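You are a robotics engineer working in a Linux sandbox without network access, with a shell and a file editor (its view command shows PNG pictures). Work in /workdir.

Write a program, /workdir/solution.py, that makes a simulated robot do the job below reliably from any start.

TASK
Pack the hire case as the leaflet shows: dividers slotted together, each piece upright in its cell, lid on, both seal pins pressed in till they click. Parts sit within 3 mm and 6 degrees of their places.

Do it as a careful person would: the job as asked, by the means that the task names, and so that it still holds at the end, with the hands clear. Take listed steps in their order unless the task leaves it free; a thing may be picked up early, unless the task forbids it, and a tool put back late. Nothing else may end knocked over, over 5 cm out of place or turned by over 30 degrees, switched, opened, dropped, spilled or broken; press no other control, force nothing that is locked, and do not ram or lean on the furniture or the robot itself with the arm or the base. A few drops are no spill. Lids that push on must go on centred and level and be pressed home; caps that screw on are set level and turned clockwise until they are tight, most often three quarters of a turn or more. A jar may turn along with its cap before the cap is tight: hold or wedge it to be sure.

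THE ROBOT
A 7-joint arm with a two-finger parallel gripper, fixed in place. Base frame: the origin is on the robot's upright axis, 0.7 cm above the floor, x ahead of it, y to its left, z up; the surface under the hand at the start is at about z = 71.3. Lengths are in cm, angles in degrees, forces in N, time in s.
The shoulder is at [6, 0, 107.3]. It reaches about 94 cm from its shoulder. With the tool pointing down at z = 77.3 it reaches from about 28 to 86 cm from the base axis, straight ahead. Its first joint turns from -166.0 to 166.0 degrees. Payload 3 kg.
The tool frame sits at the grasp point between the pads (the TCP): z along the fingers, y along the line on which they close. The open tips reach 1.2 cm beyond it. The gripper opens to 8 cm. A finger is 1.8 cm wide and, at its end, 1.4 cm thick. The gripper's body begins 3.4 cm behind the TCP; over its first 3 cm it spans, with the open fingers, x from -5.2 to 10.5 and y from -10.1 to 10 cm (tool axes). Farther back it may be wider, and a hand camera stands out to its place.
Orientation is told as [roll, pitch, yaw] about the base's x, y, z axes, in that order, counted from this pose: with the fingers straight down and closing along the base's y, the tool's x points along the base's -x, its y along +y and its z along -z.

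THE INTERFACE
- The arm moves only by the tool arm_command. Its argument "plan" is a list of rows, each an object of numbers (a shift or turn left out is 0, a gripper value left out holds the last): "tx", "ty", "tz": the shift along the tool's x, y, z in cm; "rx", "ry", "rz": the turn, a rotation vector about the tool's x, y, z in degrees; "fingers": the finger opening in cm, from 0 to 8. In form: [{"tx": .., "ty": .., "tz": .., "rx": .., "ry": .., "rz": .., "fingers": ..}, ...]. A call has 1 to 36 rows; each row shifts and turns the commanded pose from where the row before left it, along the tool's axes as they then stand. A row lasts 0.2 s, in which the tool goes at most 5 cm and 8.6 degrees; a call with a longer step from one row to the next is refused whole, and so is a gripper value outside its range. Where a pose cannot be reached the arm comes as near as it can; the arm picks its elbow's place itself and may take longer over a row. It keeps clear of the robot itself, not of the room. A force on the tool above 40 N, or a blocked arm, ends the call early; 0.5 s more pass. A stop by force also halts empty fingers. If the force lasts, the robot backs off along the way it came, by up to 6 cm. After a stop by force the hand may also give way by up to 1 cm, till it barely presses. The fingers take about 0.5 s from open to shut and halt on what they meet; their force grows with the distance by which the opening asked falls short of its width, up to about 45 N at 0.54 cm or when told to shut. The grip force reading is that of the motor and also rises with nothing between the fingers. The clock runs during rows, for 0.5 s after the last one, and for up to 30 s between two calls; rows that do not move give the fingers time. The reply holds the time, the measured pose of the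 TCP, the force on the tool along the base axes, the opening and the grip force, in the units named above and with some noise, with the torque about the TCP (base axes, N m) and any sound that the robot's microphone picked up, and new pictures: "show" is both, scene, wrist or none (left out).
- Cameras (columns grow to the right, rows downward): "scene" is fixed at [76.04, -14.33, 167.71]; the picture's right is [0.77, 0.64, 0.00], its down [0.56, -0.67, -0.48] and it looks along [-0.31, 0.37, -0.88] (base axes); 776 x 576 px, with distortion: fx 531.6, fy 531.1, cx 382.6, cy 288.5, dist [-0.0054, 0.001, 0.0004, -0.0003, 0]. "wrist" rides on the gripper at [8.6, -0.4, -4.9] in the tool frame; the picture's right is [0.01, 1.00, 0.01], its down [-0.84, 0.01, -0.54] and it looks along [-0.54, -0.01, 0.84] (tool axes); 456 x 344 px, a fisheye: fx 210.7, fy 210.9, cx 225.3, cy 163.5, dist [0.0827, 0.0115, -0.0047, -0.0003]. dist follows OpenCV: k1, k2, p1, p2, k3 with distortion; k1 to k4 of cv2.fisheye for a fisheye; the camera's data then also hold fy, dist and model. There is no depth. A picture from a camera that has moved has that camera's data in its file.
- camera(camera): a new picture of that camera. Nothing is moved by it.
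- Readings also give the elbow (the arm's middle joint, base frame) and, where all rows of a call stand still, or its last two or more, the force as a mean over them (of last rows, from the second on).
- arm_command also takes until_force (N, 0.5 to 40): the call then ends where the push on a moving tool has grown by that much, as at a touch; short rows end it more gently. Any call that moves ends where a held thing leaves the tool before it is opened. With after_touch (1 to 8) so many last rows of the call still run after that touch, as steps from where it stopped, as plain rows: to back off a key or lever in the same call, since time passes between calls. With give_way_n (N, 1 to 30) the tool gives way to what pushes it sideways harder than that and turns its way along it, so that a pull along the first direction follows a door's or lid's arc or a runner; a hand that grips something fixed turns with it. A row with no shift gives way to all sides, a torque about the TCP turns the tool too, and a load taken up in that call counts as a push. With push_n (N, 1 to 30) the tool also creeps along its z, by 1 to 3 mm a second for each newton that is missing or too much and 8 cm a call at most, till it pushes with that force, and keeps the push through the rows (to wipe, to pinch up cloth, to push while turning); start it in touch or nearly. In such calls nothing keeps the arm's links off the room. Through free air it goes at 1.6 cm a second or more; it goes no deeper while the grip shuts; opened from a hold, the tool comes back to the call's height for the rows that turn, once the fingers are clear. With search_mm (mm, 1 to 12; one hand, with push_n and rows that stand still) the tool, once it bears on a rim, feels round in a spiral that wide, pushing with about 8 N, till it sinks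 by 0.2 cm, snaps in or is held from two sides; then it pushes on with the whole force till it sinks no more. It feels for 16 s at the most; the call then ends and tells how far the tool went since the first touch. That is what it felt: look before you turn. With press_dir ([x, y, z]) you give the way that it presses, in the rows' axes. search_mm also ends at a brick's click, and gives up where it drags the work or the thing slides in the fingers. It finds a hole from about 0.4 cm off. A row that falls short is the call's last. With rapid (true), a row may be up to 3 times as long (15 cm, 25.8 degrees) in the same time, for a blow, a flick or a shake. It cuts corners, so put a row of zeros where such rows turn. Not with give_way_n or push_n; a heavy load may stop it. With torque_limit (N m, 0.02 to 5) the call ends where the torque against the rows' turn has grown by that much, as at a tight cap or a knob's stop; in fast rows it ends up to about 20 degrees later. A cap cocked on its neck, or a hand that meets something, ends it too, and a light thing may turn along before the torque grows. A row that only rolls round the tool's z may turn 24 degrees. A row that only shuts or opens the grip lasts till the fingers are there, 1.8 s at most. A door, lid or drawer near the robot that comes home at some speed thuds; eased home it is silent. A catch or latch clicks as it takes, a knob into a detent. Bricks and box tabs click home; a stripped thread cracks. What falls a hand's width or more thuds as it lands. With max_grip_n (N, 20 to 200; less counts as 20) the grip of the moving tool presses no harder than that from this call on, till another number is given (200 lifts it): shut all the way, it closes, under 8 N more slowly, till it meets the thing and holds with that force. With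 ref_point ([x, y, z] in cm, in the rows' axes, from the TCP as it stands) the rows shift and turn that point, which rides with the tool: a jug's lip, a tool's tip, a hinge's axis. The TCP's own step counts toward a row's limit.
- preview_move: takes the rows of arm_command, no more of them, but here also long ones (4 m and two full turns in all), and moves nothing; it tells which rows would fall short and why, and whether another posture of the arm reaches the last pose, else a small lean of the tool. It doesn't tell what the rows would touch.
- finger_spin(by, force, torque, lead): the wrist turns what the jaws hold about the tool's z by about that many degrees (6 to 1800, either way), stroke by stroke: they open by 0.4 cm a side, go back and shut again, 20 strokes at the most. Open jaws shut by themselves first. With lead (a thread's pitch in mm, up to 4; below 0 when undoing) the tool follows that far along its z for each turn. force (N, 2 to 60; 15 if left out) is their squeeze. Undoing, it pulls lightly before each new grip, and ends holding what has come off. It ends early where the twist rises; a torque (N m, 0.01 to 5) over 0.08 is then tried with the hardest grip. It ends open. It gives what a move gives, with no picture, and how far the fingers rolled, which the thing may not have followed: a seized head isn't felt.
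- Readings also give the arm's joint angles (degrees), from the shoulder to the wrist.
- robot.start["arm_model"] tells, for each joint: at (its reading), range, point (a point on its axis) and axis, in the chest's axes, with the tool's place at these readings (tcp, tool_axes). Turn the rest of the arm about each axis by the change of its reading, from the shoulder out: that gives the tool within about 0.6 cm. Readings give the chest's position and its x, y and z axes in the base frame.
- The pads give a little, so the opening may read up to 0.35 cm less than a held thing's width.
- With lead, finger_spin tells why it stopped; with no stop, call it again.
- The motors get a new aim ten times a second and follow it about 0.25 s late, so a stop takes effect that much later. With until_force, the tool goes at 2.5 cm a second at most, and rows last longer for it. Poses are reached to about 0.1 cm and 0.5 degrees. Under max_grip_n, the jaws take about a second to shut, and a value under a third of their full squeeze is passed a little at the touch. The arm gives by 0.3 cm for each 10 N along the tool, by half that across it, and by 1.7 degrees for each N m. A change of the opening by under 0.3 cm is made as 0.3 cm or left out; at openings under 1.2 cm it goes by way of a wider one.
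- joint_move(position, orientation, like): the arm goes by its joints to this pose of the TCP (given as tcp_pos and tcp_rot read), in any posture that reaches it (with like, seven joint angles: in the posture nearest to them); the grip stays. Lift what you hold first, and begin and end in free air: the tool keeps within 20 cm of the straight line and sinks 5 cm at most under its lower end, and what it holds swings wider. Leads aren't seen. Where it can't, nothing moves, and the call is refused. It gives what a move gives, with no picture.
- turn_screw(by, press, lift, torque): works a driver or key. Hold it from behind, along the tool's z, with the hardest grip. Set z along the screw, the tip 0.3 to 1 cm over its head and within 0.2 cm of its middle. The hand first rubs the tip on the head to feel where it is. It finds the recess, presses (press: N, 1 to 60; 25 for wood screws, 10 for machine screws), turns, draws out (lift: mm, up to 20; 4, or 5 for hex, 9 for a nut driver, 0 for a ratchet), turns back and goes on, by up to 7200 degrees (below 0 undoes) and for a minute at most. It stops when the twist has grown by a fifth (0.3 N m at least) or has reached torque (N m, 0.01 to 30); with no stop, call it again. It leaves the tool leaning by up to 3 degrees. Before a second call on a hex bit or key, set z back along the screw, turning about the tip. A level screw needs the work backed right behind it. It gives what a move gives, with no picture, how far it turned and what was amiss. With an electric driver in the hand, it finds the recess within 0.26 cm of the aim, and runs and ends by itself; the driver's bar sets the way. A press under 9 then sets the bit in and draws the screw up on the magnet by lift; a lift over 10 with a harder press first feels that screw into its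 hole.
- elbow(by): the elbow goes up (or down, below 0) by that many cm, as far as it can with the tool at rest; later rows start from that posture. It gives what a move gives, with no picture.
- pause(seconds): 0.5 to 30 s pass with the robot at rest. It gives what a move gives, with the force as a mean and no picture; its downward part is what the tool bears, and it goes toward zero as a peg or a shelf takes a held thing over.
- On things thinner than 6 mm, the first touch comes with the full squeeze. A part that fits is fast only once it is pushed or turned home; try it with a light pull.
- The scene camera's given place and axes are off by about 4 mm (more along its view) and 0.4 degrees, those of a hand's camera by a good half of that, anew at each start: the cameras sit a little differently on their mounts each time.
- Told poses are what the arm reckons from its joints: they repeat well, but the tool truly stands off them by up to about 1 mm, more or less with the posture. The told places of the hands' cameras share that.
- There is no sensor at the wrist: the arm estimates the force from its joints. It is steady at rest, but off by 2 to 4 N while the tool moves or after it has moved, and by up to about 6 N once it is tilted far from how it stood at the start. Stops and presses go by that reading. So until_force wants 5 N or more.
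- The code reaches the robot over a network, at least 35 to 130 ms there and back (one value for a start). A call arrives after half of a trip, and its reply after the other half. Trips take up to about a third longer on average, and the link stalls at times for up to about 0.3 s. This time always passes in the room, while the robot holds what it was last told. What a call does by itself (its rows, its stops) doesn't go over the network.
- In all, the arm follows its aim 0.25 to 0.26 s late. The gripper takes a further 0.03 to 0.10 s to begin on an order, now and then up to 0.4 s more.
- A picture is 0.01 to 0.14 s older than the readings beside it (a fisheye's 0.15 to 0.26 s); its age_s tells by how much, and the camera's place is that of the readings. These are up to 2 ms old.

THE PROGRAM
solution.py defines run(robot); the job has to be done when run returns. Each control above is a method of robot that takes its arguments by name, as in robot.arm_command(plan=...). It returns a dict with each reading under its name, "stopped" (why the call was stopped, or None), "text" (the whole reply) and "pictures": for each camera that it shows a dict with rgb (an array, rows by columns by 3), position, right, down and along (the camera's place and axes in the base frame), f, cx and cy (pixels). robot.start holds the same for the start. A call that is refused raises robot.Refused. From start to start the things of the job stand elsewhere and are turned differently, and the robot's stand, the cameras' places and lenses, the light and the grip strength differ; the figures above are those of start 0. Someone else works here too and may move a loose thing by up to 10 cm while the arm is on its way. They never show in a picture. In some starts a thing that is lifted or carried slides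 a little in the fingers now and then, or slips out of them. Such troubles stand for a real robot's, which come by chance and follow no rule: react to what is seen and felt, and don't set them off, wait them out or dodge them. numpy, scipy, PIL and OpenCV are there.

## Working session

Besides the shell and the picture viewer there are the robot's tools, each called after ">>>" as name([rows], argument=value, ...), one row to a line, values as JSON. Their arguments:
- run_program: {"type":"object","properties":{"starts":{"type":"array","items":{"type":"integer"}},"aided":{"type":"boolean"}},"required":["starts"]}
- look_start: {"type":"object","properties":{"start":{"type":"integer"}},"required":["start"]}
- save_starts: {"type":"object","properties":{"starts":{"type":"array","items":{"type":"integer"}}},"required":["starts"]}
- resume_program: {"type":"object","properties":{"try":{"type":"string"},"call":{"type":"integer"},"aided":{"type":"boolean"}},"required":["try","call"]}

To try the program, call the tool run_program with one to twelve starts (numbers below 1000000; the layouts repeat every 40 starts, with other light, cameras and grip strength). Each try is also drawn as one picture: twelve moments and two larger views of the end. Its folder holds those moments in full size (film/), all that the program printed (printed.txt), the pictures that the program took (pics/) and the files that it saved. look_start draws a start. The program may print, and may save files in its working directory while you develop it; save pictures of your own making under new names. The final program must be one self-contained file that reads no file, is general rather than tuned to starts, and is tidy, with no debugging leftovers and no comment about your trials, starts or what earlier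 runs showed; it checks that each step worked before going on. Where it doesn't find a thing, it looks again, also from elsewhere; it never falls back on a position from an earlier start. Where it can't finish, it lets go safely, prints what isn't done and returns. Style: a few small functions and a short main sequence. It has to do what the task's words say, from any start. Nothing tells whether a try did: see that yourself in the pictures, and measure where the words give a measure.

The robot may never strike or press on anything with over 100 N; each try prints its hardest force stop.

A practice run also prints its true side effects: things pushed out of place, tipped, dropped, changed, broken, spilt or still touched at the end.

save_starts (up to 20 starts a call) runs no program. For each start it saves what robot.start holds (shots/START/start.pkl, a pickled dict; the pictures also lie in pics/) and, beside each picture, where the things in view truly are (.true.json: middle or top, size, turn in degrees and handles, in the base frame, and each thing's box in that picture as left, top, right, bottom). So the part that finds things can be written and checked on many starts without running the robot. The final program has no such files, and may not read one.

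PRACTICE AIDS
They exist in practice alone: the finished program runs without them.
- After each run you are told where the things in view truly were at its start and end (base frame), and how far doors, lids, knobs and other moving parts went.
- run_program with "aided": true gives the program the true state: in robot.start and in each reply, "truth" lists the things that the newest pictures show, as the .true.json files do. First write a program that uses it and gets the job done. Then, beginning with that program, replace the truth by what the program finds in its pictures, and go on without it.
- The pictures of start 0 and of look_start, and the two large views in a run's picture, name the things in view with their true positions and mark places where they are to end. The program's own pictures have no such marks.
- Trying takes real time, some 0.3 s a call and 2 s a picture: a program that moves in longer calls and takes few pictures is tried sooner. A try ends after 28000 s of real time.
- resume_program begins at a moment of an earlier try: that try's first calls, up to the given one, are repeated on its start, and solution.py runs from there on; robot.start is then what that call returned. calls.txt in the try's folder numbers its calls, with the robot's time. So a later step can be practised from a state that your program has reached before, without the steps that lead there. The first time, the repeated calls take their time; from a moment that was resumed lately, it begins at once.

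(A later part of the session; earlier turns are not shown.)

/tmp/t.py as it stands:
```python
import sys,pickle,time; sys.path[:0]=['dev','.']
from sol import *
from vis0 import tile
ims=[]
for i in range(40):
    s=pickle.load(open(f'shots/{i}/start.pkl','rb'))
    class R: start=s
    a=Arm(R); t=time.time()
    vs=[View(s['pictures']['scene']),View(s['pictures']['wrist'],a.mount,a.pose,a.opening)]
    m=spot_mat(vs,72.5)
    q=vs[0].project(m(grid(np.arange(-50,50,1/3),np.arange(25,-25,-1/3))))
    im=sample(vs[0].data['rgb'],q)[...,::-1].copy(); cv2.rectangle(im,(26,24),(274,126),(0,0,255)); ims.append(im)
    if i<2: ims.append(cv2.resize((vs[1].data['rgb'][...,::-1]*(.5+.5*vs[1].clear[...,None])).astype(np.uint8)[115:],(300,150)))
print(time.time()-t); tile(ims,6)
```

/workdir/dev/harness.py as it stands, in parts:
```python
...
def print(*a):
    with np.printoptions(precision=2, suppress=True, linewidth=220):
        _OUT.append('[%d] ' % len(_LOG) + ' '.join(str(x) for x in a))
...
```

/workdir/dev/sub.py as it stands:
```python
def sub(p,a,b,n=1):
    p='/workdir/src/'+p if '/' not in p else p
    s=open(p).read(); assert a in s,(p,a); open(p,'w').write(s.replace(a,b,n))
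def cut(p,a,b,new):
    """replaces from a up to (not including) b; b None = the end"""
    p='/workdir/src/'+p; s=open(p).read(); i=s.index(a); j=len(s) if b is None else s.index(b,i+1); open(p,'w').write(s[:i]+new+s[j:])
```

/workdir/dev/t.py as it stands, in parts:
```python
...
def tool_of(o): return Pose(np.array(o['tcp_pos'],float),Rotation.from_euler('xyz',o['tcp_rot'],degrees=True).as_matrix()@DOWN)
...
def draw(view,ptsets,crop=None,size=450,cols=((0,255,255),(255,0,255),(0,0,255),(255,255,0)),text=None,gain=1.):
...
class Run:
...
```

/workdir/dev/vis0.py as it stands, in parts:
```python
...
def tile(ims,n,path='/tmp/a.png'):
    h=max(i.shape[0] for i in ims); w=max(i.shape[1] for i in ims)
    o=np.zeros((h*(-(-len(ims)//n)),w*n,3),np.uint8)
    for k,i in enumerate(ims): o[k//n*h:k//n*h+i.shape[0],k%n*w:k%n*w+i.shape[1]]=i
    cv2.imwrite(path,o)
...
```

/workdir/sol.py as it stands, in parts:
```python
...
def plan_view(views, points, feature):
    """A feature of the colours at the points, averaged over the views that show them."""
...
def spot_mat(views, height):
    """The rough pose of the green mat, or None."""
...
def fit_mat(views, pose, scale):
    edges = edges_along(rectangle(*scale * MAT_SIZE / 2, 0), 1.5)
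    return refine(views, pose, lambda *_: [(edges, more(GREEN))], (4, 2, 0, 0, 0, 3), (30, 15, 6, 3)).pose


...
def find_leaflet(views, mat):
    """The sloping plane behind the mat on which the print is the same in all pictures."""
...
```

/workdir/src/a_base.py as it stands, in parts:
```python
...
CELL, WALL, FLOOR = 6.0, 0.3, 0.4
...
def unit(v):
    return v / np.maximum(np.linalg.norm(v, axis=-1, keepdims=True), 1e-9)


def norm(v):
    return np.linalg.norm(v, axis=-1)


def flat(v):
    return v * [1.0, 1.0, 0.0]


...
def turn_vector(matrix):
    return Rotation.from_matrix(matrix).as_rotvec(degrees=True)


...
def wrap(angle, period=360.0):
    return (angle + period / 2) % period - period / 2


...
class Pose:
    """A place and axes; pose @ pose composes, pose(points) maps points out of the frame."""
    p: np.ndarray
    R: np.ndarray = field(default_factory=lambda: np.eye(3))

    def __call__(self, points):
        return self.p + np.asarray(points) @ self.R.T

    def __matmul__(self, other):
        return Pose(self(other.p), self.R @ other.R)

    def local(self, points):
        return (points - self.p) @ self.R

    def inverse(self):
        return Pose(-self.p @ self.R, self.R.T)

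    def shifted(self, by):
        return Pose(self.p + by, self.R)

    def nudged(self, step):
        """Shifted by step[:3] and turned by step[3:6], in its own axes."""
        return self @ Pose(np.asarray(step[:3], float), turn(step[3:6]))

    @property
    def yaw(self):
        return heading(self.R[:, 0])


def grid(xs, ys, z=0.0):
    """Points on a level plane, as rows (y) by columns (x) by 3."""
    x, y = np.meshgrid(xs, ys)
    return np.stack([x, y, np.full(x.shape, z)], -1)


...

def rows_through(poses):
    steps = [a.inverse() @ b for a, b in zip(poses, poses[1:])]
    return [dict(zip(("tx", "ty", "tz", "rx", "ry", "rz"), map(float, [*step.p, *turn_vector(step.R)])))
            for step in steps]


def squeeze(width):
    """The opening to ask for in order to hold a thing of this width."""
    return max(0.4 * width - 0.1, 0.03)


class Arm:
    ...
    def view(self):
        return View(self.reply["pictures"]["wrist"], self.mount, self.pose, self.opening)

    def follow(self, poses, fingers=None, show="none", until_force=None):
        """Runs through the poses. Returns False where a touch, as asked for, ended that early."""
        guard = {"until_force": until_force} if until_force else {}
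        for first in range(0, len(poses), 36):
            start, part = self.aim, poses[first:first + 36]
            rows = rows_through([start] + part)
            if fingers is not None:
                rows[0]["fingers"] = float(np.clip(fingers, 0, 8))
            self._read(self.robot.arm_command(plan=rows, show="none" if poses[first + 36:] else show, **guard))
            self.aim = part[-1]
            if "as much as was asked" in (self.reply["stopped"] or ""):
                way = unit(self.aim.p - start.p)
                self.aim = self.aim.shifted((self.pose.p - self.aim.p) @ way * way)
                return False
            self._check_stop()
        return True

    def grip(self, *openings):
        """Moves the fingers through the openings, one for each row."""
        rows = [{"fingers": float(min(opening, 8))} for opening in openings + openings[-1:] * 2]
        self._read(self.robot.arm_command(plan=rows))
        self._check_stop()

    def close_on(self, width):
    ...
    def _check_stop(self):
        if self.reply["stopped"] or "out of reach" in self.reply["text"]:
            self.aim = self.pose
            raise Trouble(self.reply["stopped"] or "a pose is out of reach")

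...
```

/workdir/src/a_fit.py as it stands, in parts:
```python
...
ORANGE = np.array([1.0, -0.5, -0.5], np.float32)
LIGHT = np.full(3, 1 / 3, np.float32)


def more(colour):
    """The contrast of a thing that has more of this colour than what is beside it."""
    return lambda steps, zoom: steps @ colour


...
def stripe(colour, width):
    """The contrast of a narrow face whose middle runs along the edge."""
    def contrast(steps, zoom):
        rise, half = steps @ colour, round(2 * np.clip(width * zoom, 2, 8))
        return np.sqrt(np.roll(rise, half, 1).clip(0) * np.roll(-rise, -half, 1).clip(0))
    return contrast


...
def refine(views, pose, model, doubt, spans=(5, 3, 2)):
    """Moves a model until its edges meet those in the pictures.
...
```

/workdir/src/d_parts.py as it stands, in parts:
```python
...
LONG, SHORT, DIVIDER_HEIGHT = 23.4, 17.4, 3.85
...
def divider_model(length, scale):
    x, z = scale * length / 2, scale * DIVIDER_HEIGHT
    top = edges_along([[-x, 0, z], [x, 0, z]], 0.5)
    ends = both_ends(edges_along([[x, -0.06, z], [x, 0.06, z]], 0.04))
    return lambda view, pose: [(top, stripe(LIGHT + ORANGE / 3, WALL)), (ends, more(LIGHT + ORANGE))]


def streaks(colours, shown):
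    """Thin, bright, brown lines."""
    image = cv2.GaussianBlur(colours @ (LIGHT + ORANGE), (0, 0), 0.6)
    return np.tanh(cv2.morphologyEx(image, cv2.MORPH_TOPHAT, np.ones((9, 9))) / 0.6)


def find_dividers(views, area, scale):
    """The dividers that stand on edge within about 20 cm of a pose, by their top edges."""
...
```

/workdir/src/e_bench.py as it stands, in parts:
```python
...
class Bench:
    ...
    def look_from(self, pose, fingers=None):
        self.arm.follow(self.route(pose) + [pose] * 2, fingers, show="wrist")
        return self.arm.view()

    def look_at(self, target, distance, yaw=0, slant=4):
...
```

```bash
cd /workdir && cat > /tmp/q.py <<'E'
exec(open('dev/t.py').read())
import re
for name in ('014_start0','014_start4'):
  r=Run(name)
  for hyp in (0,1):
    aim=tool_of(r.L[0][2]); E=[]
    for i,(n,kw,o,st) in enumerate(r.L):
        if n!='arm_command': continue
        P=[aim]
        for row in kw['plan']:
            P.append(P[-1].nudged([row.get(k,0) for k in ('tx','ty','tz','rx','ry','rz')]))
        pose=tool_of(o); aim=P[-1]
        if o['stopped']:
            k=int(re.search(r'row (\d+)',o['stopped']).group(1)); a,b=P[k-1],P[k]
            t=(pose.p-a.p)@(b.p-a.p)/norm(b.p-a.p)**2
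            if hyp==0: print(i,'t',round(t,2),'step',round(norm(b.p-a.p),2),o['ft_force'],end=' | ')
            if hyp==1: t=np.clip(t,0,1)
            aim=Pose(a.p+t*(b.p-a.p),a.R)
        elif o['pictures']: E.append([i,*(pose.p-aim.p),*turn_vector(pose.R@aim.R.T)])
    E=np.array(E); print('\n',name,hyp)
    for c in np.array_split(E,6): print(c.mean(0).round(2),c.std(0)[1:].round(2),abs(c).max(0)[1:].round(2))
E
python3 /tmp/q.py
```

```text
14 t -0.57 step 0.19 [0.1, 0.1, 2.8] | 34 t -0.37 step 0.19 [-1.1, 0.3, 1.6] | 54 t -1.8 step 0.19 [0.7, 2.8, 2.5] | 74 t -1.27 step 0.19 [-1.4, -0.1, 4.9] | 94 t -1.53 step 0.19 [-0.5, -0.8, 5.0] | 114 t -0.53 step 0.19 [0.4, 2.0, 1.9] | 135 t -1.73 step 0.13 [0.7, 0.5, 1.5] | 149 t -3.03 step 0.13 [-0.4, 1.7, 2.2] | 163 t -1.88 step 0.13 [-0.6, 0.6, 2.4] | 177 t -2.43 step 0.13 [-1.1, -0.2, 1.6] | 191 t -3.0 step 0.13 [0.3, 1.0, 1.8] | 202 t -1.85 step 0.13 [-0.7, 1.1, 2.4] | 216 t -2.96 step 0.13 [-0.2, 2.3, 2.5] | 230 t -1.64 step 0.13 [0.9, 1.9, 2.7] | 244 t -1.44 step 0.13 [0.4, 0.1, 3.5] | 255 t -2.0 step 0.13 [-0.4, 0.5, 2.2] | 269 t -3.03 step 0.13 [-0.4, 1.1, 2.0] | 283 t -1.81 step 0.13 [-1.2, 1.9, 1.9] | 297 t -1.84 step 0.13 [-0.4, 1.0, 1.8] | 308 t -1.0 step 0.13 [-1.9, 0.6, 2.8] | 322 t -2.31 step 0.13 [-0.3, 2.2, 2.8] | 344 t -3.2 step 0.14 [-1.9, 0.5, 3.1] | 361 t -0.71 step 0.13 [1.1, 2.0, 3.2] | 376 t -2.06 step 0.15 [-0.9, 1.7, 2.0] | 380 t -2.0 step 0.13 [-0.6, 0.5, 4.4] | 398 t -0.78 step 0.13 [-0.6, 2.1, 0.8] | 412 t -2.79 step 0.15 [0.5, 1.7, -1.2] | 419 t -7.87 step 0.15 [-0.5, 1.9, 2.8] | 434 t -0.76 step 0.13 [-0.4, 3.5, 1.6] | 448 t -3.25 step 0.15 [-1.3, 2.7, 1.4] | 455 t -8.66 step 0.15 [-2.0, 1.4, 2.7] | 
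 014_start0 0
[19.47  0.01 -0.03 -0.05 -0.04 -0.01 -0.  ] [0.03 0.05 0.05 0.15 0.12 0.08] [0.05 0.2  0.13 0.28 0.27 0.18]
[98.42  0.04 -0.1  -0.   -0.11 -0.02 -0.08] [0.06 0.04 0.02 0.12 0.12 0.09] [0.13 0.18 0.04 0.35 0.29 0.27]
[170.74   0.07  -0.11  -0.01  -0.07  -0.03  -0.21] [0.07 0.05 0.03 0.1  0.12 0.14] [0.14 0.21 0.07 0.31 0.26 0.45]
[269.74   0.08  -0.11  -0.    -0.01   0.01  -0.22] [0.07 0.05 0.05 0.11 0.13 0.09] [0.19 0.2  0.13 0.3  0.29 0.37]
[349.5    0.25  -0.04  -0.03  -0.03  -0.01  -0.19] [0.07 0.06 0.05 0.12 0.14 0.11] [0.39 0.12 0.13 0.26 0.34 0.37]
[419.33   0.21  -0.01  -0.     0.1    0.04  -0.3 ] [0.09 0.07 0.07 0.15 0.1  0.12] [0.42 0.15 0.17 0.4  0.26 0.54]

 014_start0 1
[19.47  0.01 -0.03  0.04 -0.04 -0.01 -0.  ] [0.03 0.05 0.15 0.15 0.12 0.08] [0.05 0.2  0.57 0.28 0.27 0.18]
[98.42  0.04 -0.1   0.95 -0.11 -0.02 -0.08] [0.06 0.04 0.24 0.12 0.12 0.09] [0.13 0.18 1.19 0.35 0.29 0.27]
[170.74   0.07  -0.11   2.12  -0.07  -0.03  -0.21] [0.07 0.05 0.66 0.1  0.12 0.14] [0.14 0.21 3.4  0.31 0.26 0.45]
[269.74   0.08  -0.11   4.31  -0.01   0.01  -0.22] [0.07 0.05 0.59 0.11 0.13 0.09] [0.19 0.2  5.15 0.3  0.29 0.37]
[349.5    0.25  -0.04   5.76  -0.03  -0.01  -0.19] [0.07 0.06 0.38 0.12 0.14 0.11] [0.39 0.12 6.53 0.26 0.34 0.37]
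[419.33   0.21  -0.01   7.68   0.1    0.04  -0.3 ] [0.09 0.07 1.   0.15 0.1  0.12] [ 0.42  0.15 10.08  0.4   0.26  0.54]
14 t -1.89 step 0.19 [-0.1, 0.1, 2.2] | 34 t -2.15 step 0.19 [-1.2, -0.8, 2.2] | 54 t -2.05 step 0.19 [0.0, 0.2, 1.8] | 74 t -2.21 step 0.19 [0.5, 0.5, 2.1] | 94 t -0.94 step 0.19 [-1.1, -1.7, 3.0] | 114 t -2.26 step 0.19 [0.2, -0.3, 1.5] | 135 t -2.63 step 0.13 [-0.6, 0.9, 2.9] | 149 t -2.85 step 0.13 [0.1, 0.4, 2.6] | 163 t -1.7 step 0.13 [-0.9, -1.0, 3.1] | 177 t -3.26 step 0.13 [-0.4, 0.4, 3.2] | 191 t -2.78 step 0.13 [0.3, -0.5, 2.1] | 205 t -1.63 step 0.13 [0.2, 1.4, 2.0] | 219 t -2.7 step 0.13 [-0.4, 0.1, 2.0] | 233 t -2.63 step 0.13 [0.7, 0.0, 0.5] | 247 t -2.48 step 0.13 [0.7, -1.5, 1.0] | 261 t -1.85 step 0.13 [0.0, -0.1, 3.2] | 275 t -2.93 step 0.13 [-0.8, -0.3, 1.9] | 289 t -1.0 step 0.13 [0.0, 0.2, 3.0] | 311 t -4.17 step 0.14 [-0.4, -0.2, -0.7] | 328 t -1.26 step 0.13 [-1.2, -0.1, 5.4] | 342 t -0.93 step 0.15 [0.9, -0.2, -0.5] | 349 t -8.79 step 0.15 [-0.6, -1.0, 5.8] | 
 014_start4 0
[23.24 -0.03 -0.   -0.01  0.01  0.01  0.01] [0.04 0.04 0.03 0.13 0.11 0.1 ] [0.13 0.08 0.06 0.28 0.22 0.23]
[108.95   0.05  -0.05   0.    -0.01   0.03   0.02] [0.04 0.04 0.03 0.12 0.14 0.12] [0.12 0.15 0.08 0.27 0.36 0.22]
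[192.67  -0.09   0.03  -0.02   0.05   0.06  -0.03] [0.04 0.05 0.03 0.13 0.11 0.14] [0.19 0.14 0.09 0.23 0.31 0.25]
[285.1   -0.17  -0.11  -0.04  -0.03  -0.01  -0.19] [0.07 0.04 0.05 0.11 0.12 0.1 ] [0.32 0.2  0.15 0.2  0.27 0.37]
[351.38  -0.25  -0.05  -0.02  -0.05  -0.04  -0.08] [0.04 0.07 0.04 0.13 0.1  0.14] [0.32 0.26 0.1  0.27 0.27 0.33]
[378.7   -0.25  -0.08  -0.02  -0.03   0.01   0.24] [0.04 0.06 0.04 0.14 0.16 0.12] [0.31 0.27 0.08 0.27 0.27 0.53]

 014_start4 1
[23.24 -0.03 -0.    0.39  0.01  0.01  0.01] [0.04 0.04 0.43 0.13 0.11 0.1 ] [0.13 0.08 1.22 0.28 0.22 0.23]
[108.95   0.05  -0.05   1.99  -0.01   0.03   0.02] [0.04 0.04 0.35 0.12 0.14 0.12] [0.12 0.15 2.55 0.27 0.36 0.22]
[192.67  -0.09   0.03   3.77   0.05   0.06  -0.03] [0.04 0.05 0.69 0.13 0.11 0.14] [0.19 0.14 4.88 0.23 0.31 0.25]
[285.1   -0.17  -0.11   5.82  -0.03  -0.01  -0.19] [0.07 0.04 0.5  0.11 0.12 0.1 ] [0.32 0.2  6.62 0.2  0.27 0.37]
[351.38  -0.25  -0.05   7.76  -0.05  -0.04  -0.08] [0.04 0.07 0.64 0.13 0.1  0.14] [0.32 0.26 8.22 0.27 0.27 0.33]
[378.7   -0.25  -0.08   8.17  -0.03   0.01   0.24] [0.04 0.06 0.04 0.14 0.16 0.12] [0.31 0.27 8.26 0.27 0.27 0.53]
```

```bash
cd /workdir && cat > /tmp/q.py <<'E'
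exec(open('dev/t.py').read())
import re
for name in ('014_start0','014_start4'):
    r=Run(name)
    aim=tool_of(r.L[0][2]); E=[]
    for i,(n,kw,o,st) in enumerate(r.L):
        if n!='arm_command': continue
        P=[aim]
        for row in kw['plan']:
            P.append(P[-1].nudged([row.get(k,0) for k in ('tx','ty','tz','rx','ry','rz')]))
        pose=tool_of(o); aim=P[-1]
        if o['stopped']:
            k=int(re.search(r'row (\d+)',o['stopped']).group(1)); a,b=P[k-1],P[k]
            t=(pose.p-a.p)@(b.p-a.p)/norm(b.p-a.p)**2
            aim=Pose(a.p+t*(b.p-a.p),a.R)
        elif o['pictures'] and 240<i<400: print(i,st.split('/')[-4:-2],r.case.local(pose.p).round(0),(pose.p-aim.p).round(2),turn_vector(pose.R@aim.R.T).round(2))
    print()
E
python3 /tmp/q.py
```

```text
241 ['persist', 'bring_cup'] [ 3. -6. 13.] [ 0.08 -0.15  0.01] [-0.15 -0.29 -0.19]
247 ['cup_is_in', 'look_at'] [-1. -2. 11.] [ 0.11 -0.14 -0.03] [-0.1  -0.09 -0.28]
258 ['cup_is_in', 'look_at'] [-1. -3. 11.] [ 0.09 -0.14  0.05] [-0.    0.   -0.25]
260 ['bring_cup', 'take_cup'] [ 28. -19.  13.] [-0.07 -0.17  0.11] [-0.   -0.14 -0.  ]
266 ['persist', 'bring_cup'] [-8.  6. 13.] [ 0.06 -0.16 -0.01] [-0.3  -0.1  -0.27]
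272 ['cup_is_in', 'look_at'] [-12.   9.  11.] [ 0.17 -0.16 -0.03] [ 0.    0.09 -0.29]
274 ['bring_cup', 'take_cup'] [25. -3. 13.] [-0.01 -0.2   0.02] [-0.   0.  -0.2]
280 ['persist', 'bring_cup'] [ 9.  6. 13.] [ 0.11 -0.12 -0.04] [ 0.    0.2  -0.13]
286 ['cup_is_in', 'look_at'] [ 5.  9. 11.] [ 0.1  -0.13 -0.02] [ 0.1   0.09 -0.14]
288 ['bring_cup', 'take_cup'] [ 41. -14.  13.] [-0.03 -0.16  0.11] [-0.09 -0.13 -0.12]
294 ['persist', 'bring_cup'] [-8. -6. 13.] [ 0.15 -0.08 -0.01] [ 0.15  0.2  -0.32]
300 ['cup_is_in', 'look_at'] [-12.  -2.  11.] [ 0.15 -0.08 -0.01] [ 0.1   0.09 -0.28]
311 ['cup_is_in', 'look_at'] [-12.  -2.  11.] [ 0.15 -0.05  0.03] [-0.   -0.09 -0.32]
313 ['bring_cup', 'take_cup'] [37. 14. 13.] [ 0.07 -0.13 -0.03] [ 0.04 -0.03 -0.17]
319 ['persist', 'bring_cup'] [ 9. -6. 13.] [ 0.08 -0.12 -0.06] [ 0.    0.06 -0.18]
325 ['cup_is_in', 'look_at'] [12. -2. 11.] [ 0.17 -0.08 -0.06] [ 0.09 -0.1  -0.15]
326 ['bring_lid', 'look_at'] [ 5.  1. 18.] [ 0.2  -0.11 -0.04] [-0.13 -0.02 -0.24]
327 ['bring_lid', 'look_at'] [-4.  1. 18.] [ 0.22 -0.05 -0.01] [-0.26 -0.15 -0.18]
328 ['take_lid', 'look_at'] [-31.   2.  28.] [ 0.29  0.04 -0.08] [-0.06 -0.21 -0.31]
329 ['take_lid', 'look_at'] [-30.   6.  21.] [ 0.31 -0.05 -0.08] [-0.03 -0.09 -0.01]
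331 ['bring_lid', 'take_lid'] [-27.   3.  15.] [ 0.2  -0.04 -0.12] [-0.01  0.07 -0.2 ]
340 ['persist', 'bring_lid'] [ 0.  0. 20.] [ 0.22 -0.1  -0.13] [-0.22 -0.08 -0.07]
347 ['lid_is_on', 'look_at'] [-4.  0. 20.] [ 0.31 -0.04  0.01] [ 0.12 -0.14  0.  ]
348 ['lid_is_on', 'look_at'] [ 0.  4. 20.] [ 0.3  -0.07 -0.04] [-0.14 -0.12 -0.3 ]
349 ['search_pin', 'look_at'] [ -8. -12.  19.] [ 0.25 -0.06 -0.02] [-0.   -0.   -0.14]
350 ['examine_pin', 'look_at'] [ 10. -11.  12.] [ 0.24 -0.12  0.02] [-0.01  0.1  -0.08]
351 ['examine_pin', 'look_at'] [  5. -14.  12.] [ 0.23 -0.08 -0.02] [-0.06  0.08 -0.21]
365 ['examine_pin', 'look_at'] [31. -4. 12.] [ 0.18 -0.07  0.01] [-0.21 -0.06 -0.19]
366 ['examine_pin', 'look_at'] [26. -5. 12.] [ 0.17 -0.07 -0.01] [ 0.    0.31 -0.31]
367 ['bring_pin', 'take_pin'] [28. -6.  7.] [ 0.16 -0.06  0.04] [ 0.09 -0.09 -0.37]
373 ['persist', 'bring_pin'] [-14.   0.  14.] [0.34 0.07 0.02] [ 0.12  0.05 -0.1 ]
384 ['pin_is_in', 'look_at'] [-12.   1.  13.] [ 0.39  0.04 -0.04] [ 0.09 -0.04 -0.27]
385 ['search_pin', 'look_at'] [ -8. -12.  19.] [ 0.33  0.07 -0.01] [ 0.02  0.34 -0.36]
386 ['search_pin', 'look_at'] [ 15. -13.  19.] [ 0.21 -0.03 -0.02] [-0.14  0.17 -0.17]
387 ['examine_pin', 'look_at'] [31. -4. 12.] [ 0.19 -0.08 -0.  ] [-0.09  0.02 -0.26]
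388 ['examine_pin', 'look_at'] [26. -5. 12.] [ 0.21 -0.09 -0.02] [ 0.19  0.06 -0.28]

244 ['persist', 'bring_cup'] [-9.  5. 13.] [-0.1  -0.05 -0.06] [-0.   -0.   -0.16]
250 ['cup_is_in', 'look_at'] [-14.   7.  10.] [-0.03 -0.11 -0.06] [-0.13  0.02 -0.13]
252 ['bring_cup', 'take_cup'] [21.  4. 13.] [-0.06 -0.16 -0.05] [-0.07  0.12 -0.1 ]
258 ['persist', 'bring_cup'] [ 9.  6. 13.] [-0.15 -0.13 -0.06] [ 0.2   0.01 -0.37]
264 ['cup_is_in', 'look_at'] [ 3. 10. 11.] [-0.14 -0.2  -0.09] [-0.1  -0.1  -0.18]
266 ['bring_cup', 'take_cup'] [ 10. -15.  13.] [-0.21 -0.18  0.03] [-0.1  0.1 -0.1]
272 ['persist', 'bring_cup'] [-9. -6. 13.] [-0.23 -0.1   0.  ] [-0.2  -0.11 -0.22]
278 ['cup_is_in', 'look_at'] [-13.  -3.  10.] [-0.18 -0.12 -0.11] [ 0.1   0.09 -0.26]
280 ['bring_cup', 'take_cup'] [ 25. -19.  13.] [-0.32 -0.08 -0.07] [ 0.04 -0.14 -0.2 ]
286 ['persist', 'bring_cup'] [ 9. -6. 13.] [-0.25 -0.13 -0.12] [ 0.2   0.01 -0.17]
292 ['cup_is_in', 'look_at'] [ 5. -2. 10.] [-0.19 -0.14 -0.04] [-0.1  -0.09 -0.3 ]
293 ['bring_lid', 'look_at'] [ 5.  1. 17.] [-0.22 -0.12  0.04] [-0.03  0.13 -0.3 ]
294 ['bring_lid', 'look_at'] [-5. -0. 17.] [-0.15 -0.07 -0.04] [-0.1   0.27 -0.06]
295 ['take_lid', 'look_at'] [-33.   6.  26.] [-0.09 -0.06 -0.15] [-0.07  0.11 -0.31]
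296 ['take_lid', 'look_at'] [-31.   6.  20.] [-0.08 -0.08 -0.04] [-0.06 -0.19 -0.25]
298 ['bring_lid', 'take_lid'] [-32.   8.  15.] [-0.09 -0.06 -0.07] [-0.18 -0.04  0.04]
307 ['persist', 'bring_lid'] [ 0. -0. 20.] [-0.25 -0.16  0.  ] [-0.05  0.09 -0.2 ]
314 ['lid_is_on', 'look_at'] [-5. -1. 19.] [-0.21 -0.11  0.03] [ 0.13  0.02 -0.02]
315 ['lid_is_on', 'look_at'] [-1.  4. 19.] [-0.18 -0.1   0.03] [ 0.1  -0.2  -0.12]
316 ['search_pin', 'look_at'] [ -9. -13.  18.] [-0.21 -0.1   0.01] [-0.13 -0.03 -0.25]
317 ['examine_pin', 'look_at'] [ 10. -21.  11.] [-0.26 -0.11  0.03] [-0.02 -0.22 -0.23]
318 ['examine_pin', 'look_at'] [  6. -25.  11.] [-0.24 -0.1   0.03] [-0.2  -0.09 -0.28]
331 ['examine_pin', 'look_at'] [30. -3. 11.] [-0.25 -0.26 -0.04] [-0.    0.   -0.04]
332 ['examine_pin', 'look_at'] [25. -6. 11.] [-0.27 -0.18 -0.03] [ 0.11 -0.16 -0.19]
333 ['bring_pin', 'take_pin'] [28. -6.  7.] [-0.21 -0.16  0.04] [ 0.12  0.03 -0.33]
339 ['persist', 'bring_pin'] [-15.  -1.  14.] [-0.15 -0.02 -0.04] [-0.09  0.16  0.15]
345 ['pin_is_in', 'look_at'] [-12.   1.  12.] [-0.16 -0.03  0.1 ] [ 0.09 -0.04 -0.03]
351 ['search_pin', 'look_at'] [ -9. -13.  18.] [-0.28  0.03 -0.02] [ 0.04 -0.13  0.15]
352 ['search_pin', 'look_at'] [ 14. -12.  18.] [-0.32 -0.04 -0.03] [-0.22 -0.16 -0.2 ]
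353 ['search_pin', 'look_at'] [-32. -14.  18.] [-0.25  0.06 -0.03] [-0.    0.   -0.17]
354 ['search_pin', 'look_at'] [-9. 12. 20.] [-0.26 -0.03 -0.03] [-0.14 -0.03 -0.08]
355 ['examine_pin', 'look_at'] [ 4. 20. 13.] [-0.2  -0.04 -0.06] [-0.27 -0.05 -0.22]
356 ['examine_pin', 'look_at'] [ 3. 16. 11.] [-0.23 -0.08 -0.04] [-0.1   0.01 -0.01]
358 ['pin_is_in', 'look_at'] [12.  0. 12.] [-0.26 -0.04  0.03] [ 0.13 -0.27 -0.2 ]
359 ['search_pin', 'look_at'] [ -9. -13.  18.] [-0.28  0.01 -0.01] [-0.04 -0.08  0.05]
360 ['search_pin', 'look_at'] [ 14. -12.  18.] [-0.3  -0.05  0.  ] [ 0.13 -0.03 -0.17]
361 ['search_pin', 'look_at'] [-32. -14.  18.] [-0.29  0.03 -0.05] [-0.21 -0.06 -0.23]
362 ['search_pin', 'look_at'] [-9. 12. 20.] [-0.26 -0.05 -0.03] [-0.22  0.03  0.02]
363 ['examine_pin', 'look_at'] [ 4. 20. 13.] [-0.27  0.01 -0.06] [-0.05 -0.08 -0.1 ]
364 ['examine_pin', 'look_at'] [ 3. 16. 11.] [-0.23 -0.05 -0.08] [0.01 0.2  0.02]
366 ['pin_is_in', 'look_at'] [12.  0. 12.] [-0.25 -0.03  0.  ] [0.09 0.05 0.08]
367 ['search_pin', 'look_at'] [ -9. -13.  18.] [-0.27 -0.04 -0.03] [-0.17 -0.11  0.09]
368 ['search_pin', 'look_at'] [ 14. -12.  18.] [-0.24 -0.08  0.  ] [-0.03 -0.27  0.06]
369 ['search_pin', 'look_at'] [-32. -14.  18.] [-0.29 -0.08  0.04] [-0.17  0.21  0.15]
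370 ['search_pin', 'look_at'] [-9. 12. 20.] [-0.25 -0.05 -0.06] [ 0.03 -0.14  0.12]
371 ['examine_pin', 'look_at'] [ 4. 20. 13.] [-0.26 -0.02 -0.05] [-0.27 -0.05  0.08]
372 ['examine_pin', 'look_at'] [ 3. 16. 11.] [-0.3  -0.04 -0.02] [0.01 0.1  0.12]
374 ['pin_is_in', 'look_at'] [12.  0. 12.] [-0.21 -0.08 -0.05] [0.04 0.13 0.37]
375 ['search_pin', 'look_at'] [ -9. -13.  18.] [-0.27 -0.07  0.02] [-0.26 -0.07  0.19]
376 ['search_pin', 'look_at'] [ 14. -12.  18.] [-0.22 -0.1  -0.03] [0.21 0.03 0.29]
377 ['search_pin', 'look_at'] [-32. -14.  18.] [-0.29 -0.18  0.04] [-0.12 -0.17  0.31]
378 ['search_pin', 'look_at'] [-9. 12. 20.] [-0.28 -0.1  -0.08] [ 0.17 -0.11  0.31]
379 ['examine_pin', 'look_at'] [ 4. 20. 13.] [-0.23 -0.02 -0.02] [0.05 0.08 0.14]
380 ['examine_pin', 'look_at'] [ 3. 16. 11.] [-0.25 -0.06 -0.07] [-0.08  0.21  0.19]
382 ['pin_is_in', 'look_at'] [12.  0. 12.] [-0.23 -0.05 -0.02] [ 0.22 -0.22  0.1 ]
383 ['search_pin', 'look_at'] [ -9. -13.  18.] [-0.18 -0.16 -0.01] [-0.09  0.05  0.41]
384 ['search_pin', 'look_at'] [ 14. -12.  18.] [-0.17 -0.08  0.07] [ 0.12 -0.16  0.38]
385 ['search_pin', 'look_at'] [-32. -14.  18.] [-0.31 -0.27 -0.01] [0.01 0.09 0.19]
386 ['search_pin', 'look_at'] [-9. 12. 20.] [-0.26 -0.07 -0.03] [-0.19 -0.11  0.53]
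387 ['examine_pin', 'look_at'] [ 4. 20. 13.] [-0.3  -0.   -0.01] [-0.03  0.14  0.34]
388 ['examine_pin', 'look_at'] [ 3. 16. 11.] [-0.29 -0.04 -0.04] [0.01 0.2  0.22]
390 ['pin_is_in', 'look_at'] [12.  0. 12.] [-0.21 -0.06 -0.07] [-0.14  0.27  0.26]
```

```bash
cd /workdir && cat > /tmp/e.py <<'E'
exec(open('dev/sub.py').read())
sub('a_base.py','''                way = unit(self.aim.p - start.p)
                self.aim = self.aim.shifted((self.pose.p - self.aim.p) @ way * way)
                return False
            self._check_stop()
        return True
''','''                way = unit(self.aim.p - start.p)
                nearest = min([start] + part, key=lambda pose: norm(pose.step_to(self.pose)))
                self.aim = nearest.shifted((self.pose.p - nearest.p) @ way * way)
                return False
            self._check_stop()
        return True

    def trim(self):
        """Draws the reckoned aim towards the measured pose; for an arm at rest in free air."""
        error = self.aim.step_to(self.pose)
        self.aim = self.aim.nudged(error if norm(error[:3]) > 0.3 or norm(error[3:]) > 1 else 0.3 * error)
''')
sub('a_base.py','''    @property
    def yaw(self):''','''    def step_to(self, other):
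        """The step by which this pose is nudged to the other."""
        return np.r_[self.local(other.p), turn_vector(self.R.T @ other.R)]

    @property
    def yaw(self):''')
cut('a_base.py','def rows_through','def squeeze','''def rows_through(poses):
    names = ("tx", "ty", "tz", "rx", "ry", "rz")
    return [dict(zip(names, a.step_to(b).tolist())) for a, b in zip(poses, poses[1:])]


''')
sub('e_bench.py','''fingers, show="wrist")
''','''fingers, show="wrist")
        self.arm.trim()
''')
E
python3 /tmp/e.py; dev/mk.sh dev/harness.py
cat > /tmp/q.py <<'E'
exec(open('dev/t.py').read())
ims=[]
for name,ids in (('014_start5',(17,18,80)),('014_start6',(17,18,101))):
    r=Run(name)
    for i in ids: ims.append(draw(r.view(i),[],size=640,text=f'{name} {i}'))
tile(ims,3)
E
python3 /tmp/q.py; cat dev/vis0.py | head -30
```

```text
import numpy as np, pickle, cv2
from scipy.spatial.transform import Rotation as Rot
from scipy.optimize import least_squares
from scipy import ndimage as ndi
Z=np.array([0,0,1.])
class View:
    mount=np.zeros(7)
    def __init__(s,p):
        s.p=p; s.rgb=p['rgb']; s.im=p['rgb'].astype(np.float32)
        s.R0=np.array([p['right'],p['down'],p['along']]).T; s.c0=np.array(p['position']); s.fish=p['model']=='fisheye'
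        s.log=cv2.GaussianBlur(np.log(s.im+20),(0,0),0.6)
    def pose(s,m=None):
        m=View.mount if m is None else m
        if not s.fish: return s.c0,s.R0
        return s.c0+s.R0@m[:3], s.R0@Rot.from_rotvec(m[3:6],degrees=True).as_matrix()
    def project(s,P,m=None):
        c,R=s.pose(m); d=(P-c)@R; p=s.p;k=p['dist']
        m=View.mount if m is None else m
        if s.fish:
            r=np.hypot(d[...,0],d[...,1])+1e-9; t=np.arctan2(r,d[...,2]); t2=t*t
            g=t*(1+t2*(k[0]+t2*(k[1]+t2*(k[2]+t2*k[3]))))/r*(1+m[6]/100)
            x,y=d[...,0]*g,d[...,1]*g
        else:
            x,y=d[...,0]/d[...,2],d[...,1]/d[...,2]; r=x*x+y*y; f=1+k[0]*r+k[1]*r*r
            x,y=x*f+2*k[2]*x*y+k[3]*(r+2*x*x),y*f+k[2]*(r+2*y*y)+2*k[3]*x*y
        return np.stack([p['f']*x+p['cx'],p['fy']*y+p['cy']],-1)
    def ortho(s,o,u,v,ur,vr,ppc,grid=1):
        U,V=np.meshgrid(np.arange(ur[0],ur[1],1/ppc),np.arange(vr[1],vr[0],-1/ppc))
        q=s.project(o+U[...,None]*u+V[...,None]*v).astype(np.float32)
        im=cv2.remap(s.rgb[...,::-1].copy(),q[...,0],q[...,1],cv2.INTER_CUBIC)
```

View /tmp/a.png

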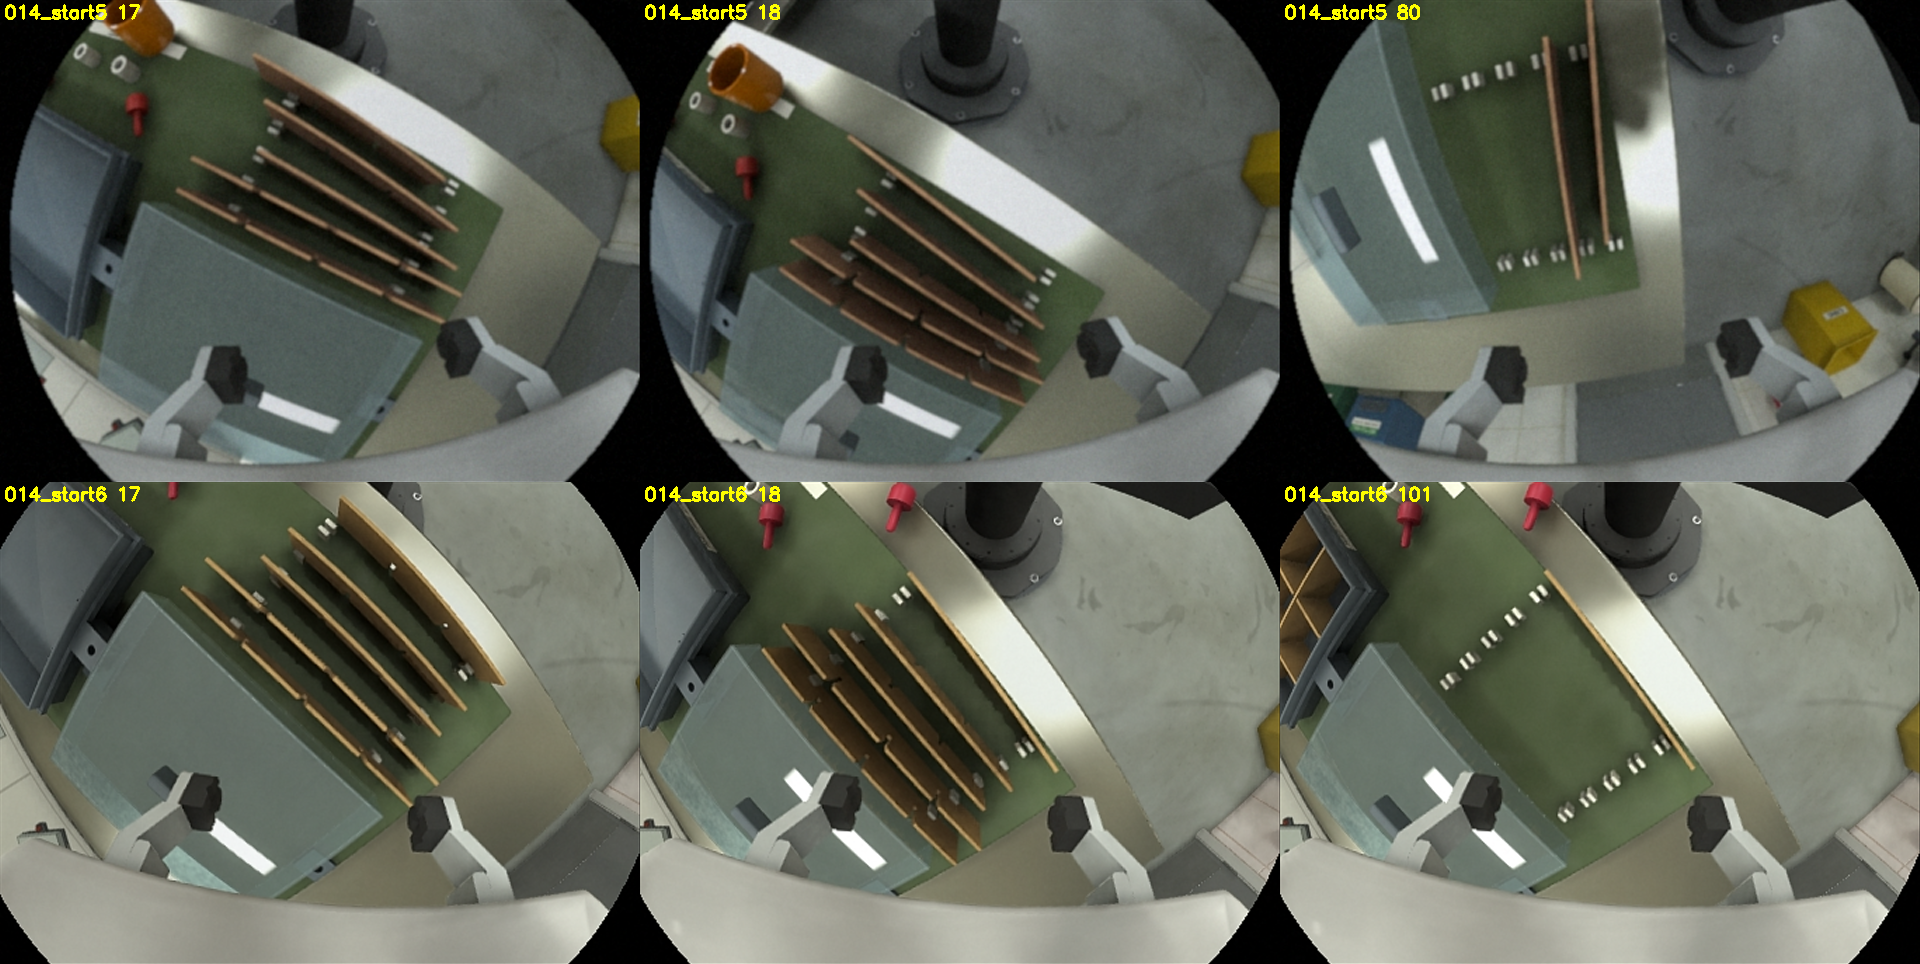

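```bash
cd /workdir && cat > /tmp/e.py <<'E'
exec(open('dev/sub.py').read())
sub('a_fit.py','''LIGHT = np.full(3, 1 / 3, np.float32)
''','''LIGHT = np.full(3, 1 / 3, np.float32)
TAN = LIGHT / 2 + ORANGE
''')
sub('d_parts.py','''[(top, stripe(LIGHT + ORANGE / 3, WALL)), (ends, more(LIGHT + ORANGE))]''','''[(top, stripe(TOPC, WALL)), (ends, more(ENDC))]''')
sub('d_parts.py','''colours @ (LIGHT + ORANGE), (0, 0), 0.6)
    return np.tanh(cv2.morphologyEx(image, cv2.MORPH_TOPHAT, np.ones((9, 9))) / 0.6)''','''colours @ TAN, (0, 0), 0.6)
    return np.tanh(cv2.morphologyEx(image, cv2.MORPH_TOPHAT, np.ones((9, 9))) / 0.35)''')
E
python3 /tmp/e.py; dev/mk.sh dev/harness.py
cat > /tmp/q.py <<'E'
exec(open('dev/t.py').read())
ims=[]
R=[Run(n) for n in ('014_start0','014_start4','014_start5','014_start6','012_start1','012_start3')]
for nm,tc,ec in (('old',LIGHT+ORANGE/3,LIGHT+ORANGE),('tan/tan',TAN,TAN),('mid/orange',LIGHT+ORANGE,ORANGE),('tan/o',TAN,ORANGE+LIGHT/4)):
  sol.TOPC,sol.ENDC=tc,ec; print(nm); E=[]
  for r in R:
    ids=[i for i in r.idx if 'survey_store' in r.L[i][3]][1:3]
    V=[r.view(i) for i in ids]; area=r.case.nudged([-30*r.scale,-14*r.scale,0,0,0,0])
    D=find_dividers(V,area,r.scale)
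    T=[np.array(t['centre']) for t in r.L[ids[0]][2]['truth'] if 'divider' in t['name']]
    s=''
    for d in sorted(D,key=lambda d:-r.case.local(d.pose.p)[1]):
        t=min(T,key=lambda t:norm(flat(t-d.pose.p))); e=(d.pose.p-t)@r.case.R
        g=refine(V,d.pose,divider_model(d.length,r.scale),(.3,.2,0,0,0,1,.02),(3,2)).growth
        s+=' | %.2f %.2f s%.2f g%.2f'%(e[0],e[1],d.support,(g-1)*d.length); E.append([e[0],e[1],(g-1)*d.length])
    print(r.k,s)
    if nm=='old':
        points = area(grid(np.arange(-24, 24, 0.1), np.arange(-17, 17, 0.1), r.scale * DIVIDER_HEIGHT))
        ims.append(cv2.cvtColor(np.uint8(255*plan_view(V,points,streaks))[::-1],cv2.COLOR_GRAY2BGR))
  print(np.mean(E,0),np.std(E,0))
tile(ims,3)
E
python3 /tmp/q.py
```

```text
old
0  | -0.02 -0.03 s0.94 g-0.08 | -0.03 0.02 s0.97 g-0.06 | 0.02 -0.01 s1.00 g0.02 | 0.00 0.04 s0.99 g0.00 | 0.03 0.06 s0.65 g0.00
4  | -0.02 -0.00 s0.96 g-0.11 | -0.06 -0.08 s0.95 g-0.06 | -0.09 -0.04 s1.00 g0.01 | -0.05 -0.00 s1.00 g-0.00 | 0.01 0.01 s0.57 g-0.02
5  | -0.02 -0.08 s0.93 g-0.13 | -0.03 -0.07 s0.97 g-0.04 | 0.01 -0.00 s0.96 g0.03 | -0.07 -0.04 s1.00 g-0.01 | -0.01 -0.04 s0.74 g-0.07
6  | -0.04 -0.10 s0.98 g0.01 | -0.02 -0.07 s0.95 g-0.03 | 0.01 -0.05 s1.00 g0.03 | 0.02 -0.02 s1.00 g0.01
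1  | -0.03 -0.02 s0.96 g-0.04 | -0.12 0.00 s0.99 g0.00 | -0.02 0.01 s1.00 g0.04 | -0.05 -0.01 s1.00 g0.04 | -0.04 0.08 s0.66 g0.02
3  | 0.02 -0.01 s0.98 g0.10 | 0.06 0.01 s0.97 g0.04 | 0.02 0.08 s0.99 g0.05 | 0.05 0.09 s1.00 g0.02 | -0.01 0.03 s0.60 g0.02
[-0.017 -0.008 -0.007] [0.04  0.048 0.05 ]
tan/tan
0  | -0.02 -0.03 s0.92 g-0.07 | -0.03 0.02 s0.96 g-0.05 | 0.03 -0.01 s1.00 g0.03 | 0.00 0.04 s1.00 g0.01 | 0.03 0.09 s1.00 g0.00
4  | -0.01 -0.01 s0.95 g-0.10 | -0.05 -0.08 s0.96 g-0.06 | -0.09 -0.04 s1.00 g0.03 | -0.05 -0.00 s1.00 g0.01 | 0.01 0.01 s0.68 g-0.02
5  | -0.04 -0.09 s0.95 g-0.05 | -0.03 -0.07 s0.97 g-0.01 | 0.02 -0.00 s0.95 g0.05 | -0.07 -0.04 s1.00 g0.00 | -0.01 -0.04 s0.82 g-0.07
6  | -0.02 -0.11 s0.95 g-0.07 | -0.01 -0.08 s0.94 g-0.03 | 0.01 -0.04 s1.00 g0.04 | 0.03 -0.02 s1.00 g0.01
1  | -0.03 -0.02 s0.95 g-0.03 | -0.12 -0.00 s0.97 g0.03 | -0.03 0.01 s1.00 g0.05 | -0.05 -0.01 s1.00 g0.06 | -0.03 0.07 s0.97 g0.05
3  | 0.03 -0.02 s0.95 g0.04 | 0.07 -0.00 s0.97 g0.02 | 0.03 0.08 s1.00 g0.06 | 0.05 0.09 s1.00 g0.03 | -0.00 0.02 s0.80 g0.02
[-0.014 -0.01  -0.001] [0.042 0.051 0.044]
mid/orange
0  | 0.05 -0.03 s0.92 g0.10 | 0.01 0.02 s0.91 g0.12 | 0.16 -0.01 s0.96 g-0.09 | 0.09 0.04 s0.95 g-0.02 | 0.10 0.06 s0.76 g0.13
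4  | 0.05 -0.01 s0.95 g0.01 | -0.04 -0.08 s0.96 g-0.02 | -0.02 -0.04 s0.95 g0.14 | -0.11 -0.00 s0.95 g0.11 | 0.01 0.01 s0.64 g0.04
5  | -0.01 -0.08 s0.93 g-0.05 | 0.03 -0.07 s0.94 g0.10 | -0.10 0.00 s0.96 g-0.12 | -0.05 -0.04 s0.94 g0.07 | -0.05 -0.04 s0.77 g0.01
6  | 0.07 -0.10 s0.96 g0.01 | 0.06 -0.08 s0.96 g0.02 | 0.12 -0.05 s0.94 g0.18 | 0.06 -0.02 s0.99 g0.10
1  | -0.01 -0.02 s0.94 g0.14 | -0.15 -0.00 s0.95 g0.15 | 0.02 0.01 s0.93 g0.13 | 0.01 -0.01 s0.93 g0.13 | -0.01 0.08 s0.64 g0.13
3  | 0.12 -0.01 s0.96 g0.02 | 0.15 0.00 s0.95 g0.04 | 0.13 0.08 s0.93 g0.21 | 0.11 0.09 s0.93 g0.14 | 0.07 0.02 s0.63 g0.14
[ 0.031 -0.009  0.071] [0.076 0.048 0.081]
tan/o
0  | -0.01 -0.03 s0.92 g-0.04 | -0.03 0.02 s0.96 g-0.02 | 0.04 -0.01 s1.00 g0.07 | 0.00 0.04 s1.00 g0.04 | 0.04 0.09 s1.00 g0.02
4  | -0.00 -0.01 s0.95 g-0.08 | -0.04 -0.08 s0.96 g-0.05 | -0.09 -0.04 s1.00 g0.05 | -0.06 -0.00 s1.00 g0.03 | 0.01 0.01 s0.68 g-0.01
5  | -0.02 -0.09 s0.95 g-0.06 | -0.02 -0.07 s0.97 g0.02 | 0.03 -0.00 s0.93 g0.07 | -0.06 -0.04 s1.00 g0.02 | -0.02 -0.04 s0.82 g-0.05
6  | 0.01 -0.11 s0.96 g-0.08 | 0.00 -0.08 s0.95 g-0.02 | 0.02 -0.04 s1.00 g0.06 | 0.03 -0.02 s1.00 g0.03
1  | -0.02 -0.02 s0.95 g-0.00 | -0.13 -0.00 s0.97 g0.06 | -0.02 0.01 s1.00 g0.07 | -0.04 -0.01 s0.97 g0.08 | -0.03 0.07 s0.96 g0.06
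3  | 0.05 -0.02 s0.96 g0.01 | 0.09 -0.00 s0.97 g0.02 | 0.04 0.08 s0.98 g0.09 | 0.06 0.09 s1.00 g0.05 | 0.01 0.03 s0.79 g0.04
[-0.006 -0.01   0.016] [0.046 0.051 0.049]
```

View /tmp/a.png

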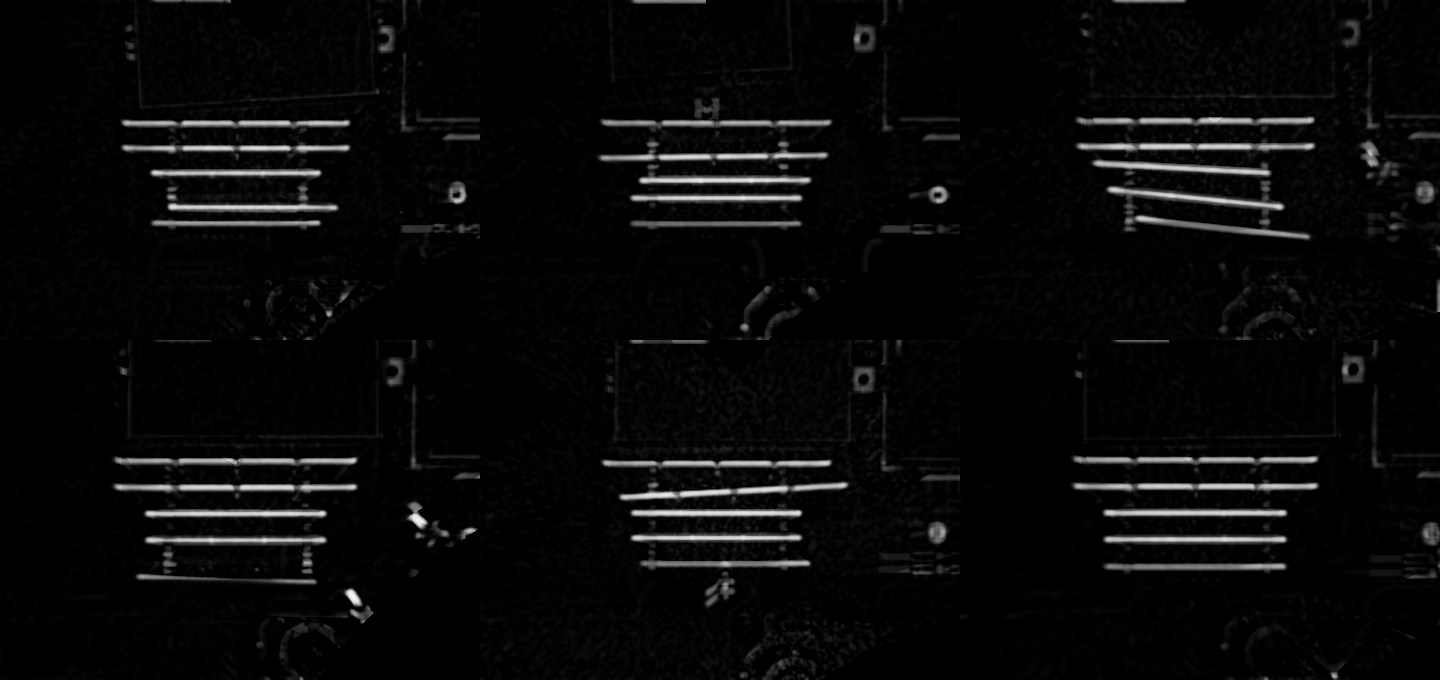

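```bash
cd /workdir && cat > /tmp/q.py <<'E'
exec(open('dev/t.py').read())
r=Run('014_start4')
sc=r.view(1,'scene'); V=[r.view(i) for i in r.idx[1:4]]
mat=spot_mat([sc,V[0]],72.); lf=find_leaflet([sc]+V,mat)
print(r.case.local(lf.p),wrap(lf.yaw-r.case.yaw))
mat=fit_mat([r.view(i) for i in (2,5,6,7,8)],mat.shifted((r.case.p[2]-mat.p[2])*Z),r.scale)
lf2=find_leaflet([sc]+V,mat); print(r.case.local(lf2.p),wrap(lf2.yaw-r.case.yaw))
ims=[]
for i in (354,355,356):
    xs=np.arange(-21,21.1,.5)
    ims.append(draw(r.view(i),[lf(np.c_[xs,0*xs,0*xs]),lf2(np.c_[xs,0*xs,0*xs])],size=640))
tile(ims,3)
E
python3 /tmp/q.py
```

```text
[ 2.699 20.715 -1.15 ] -6.886699452101254
[ 3.262 20.973 -0.6  ] -5.736899318130071
```

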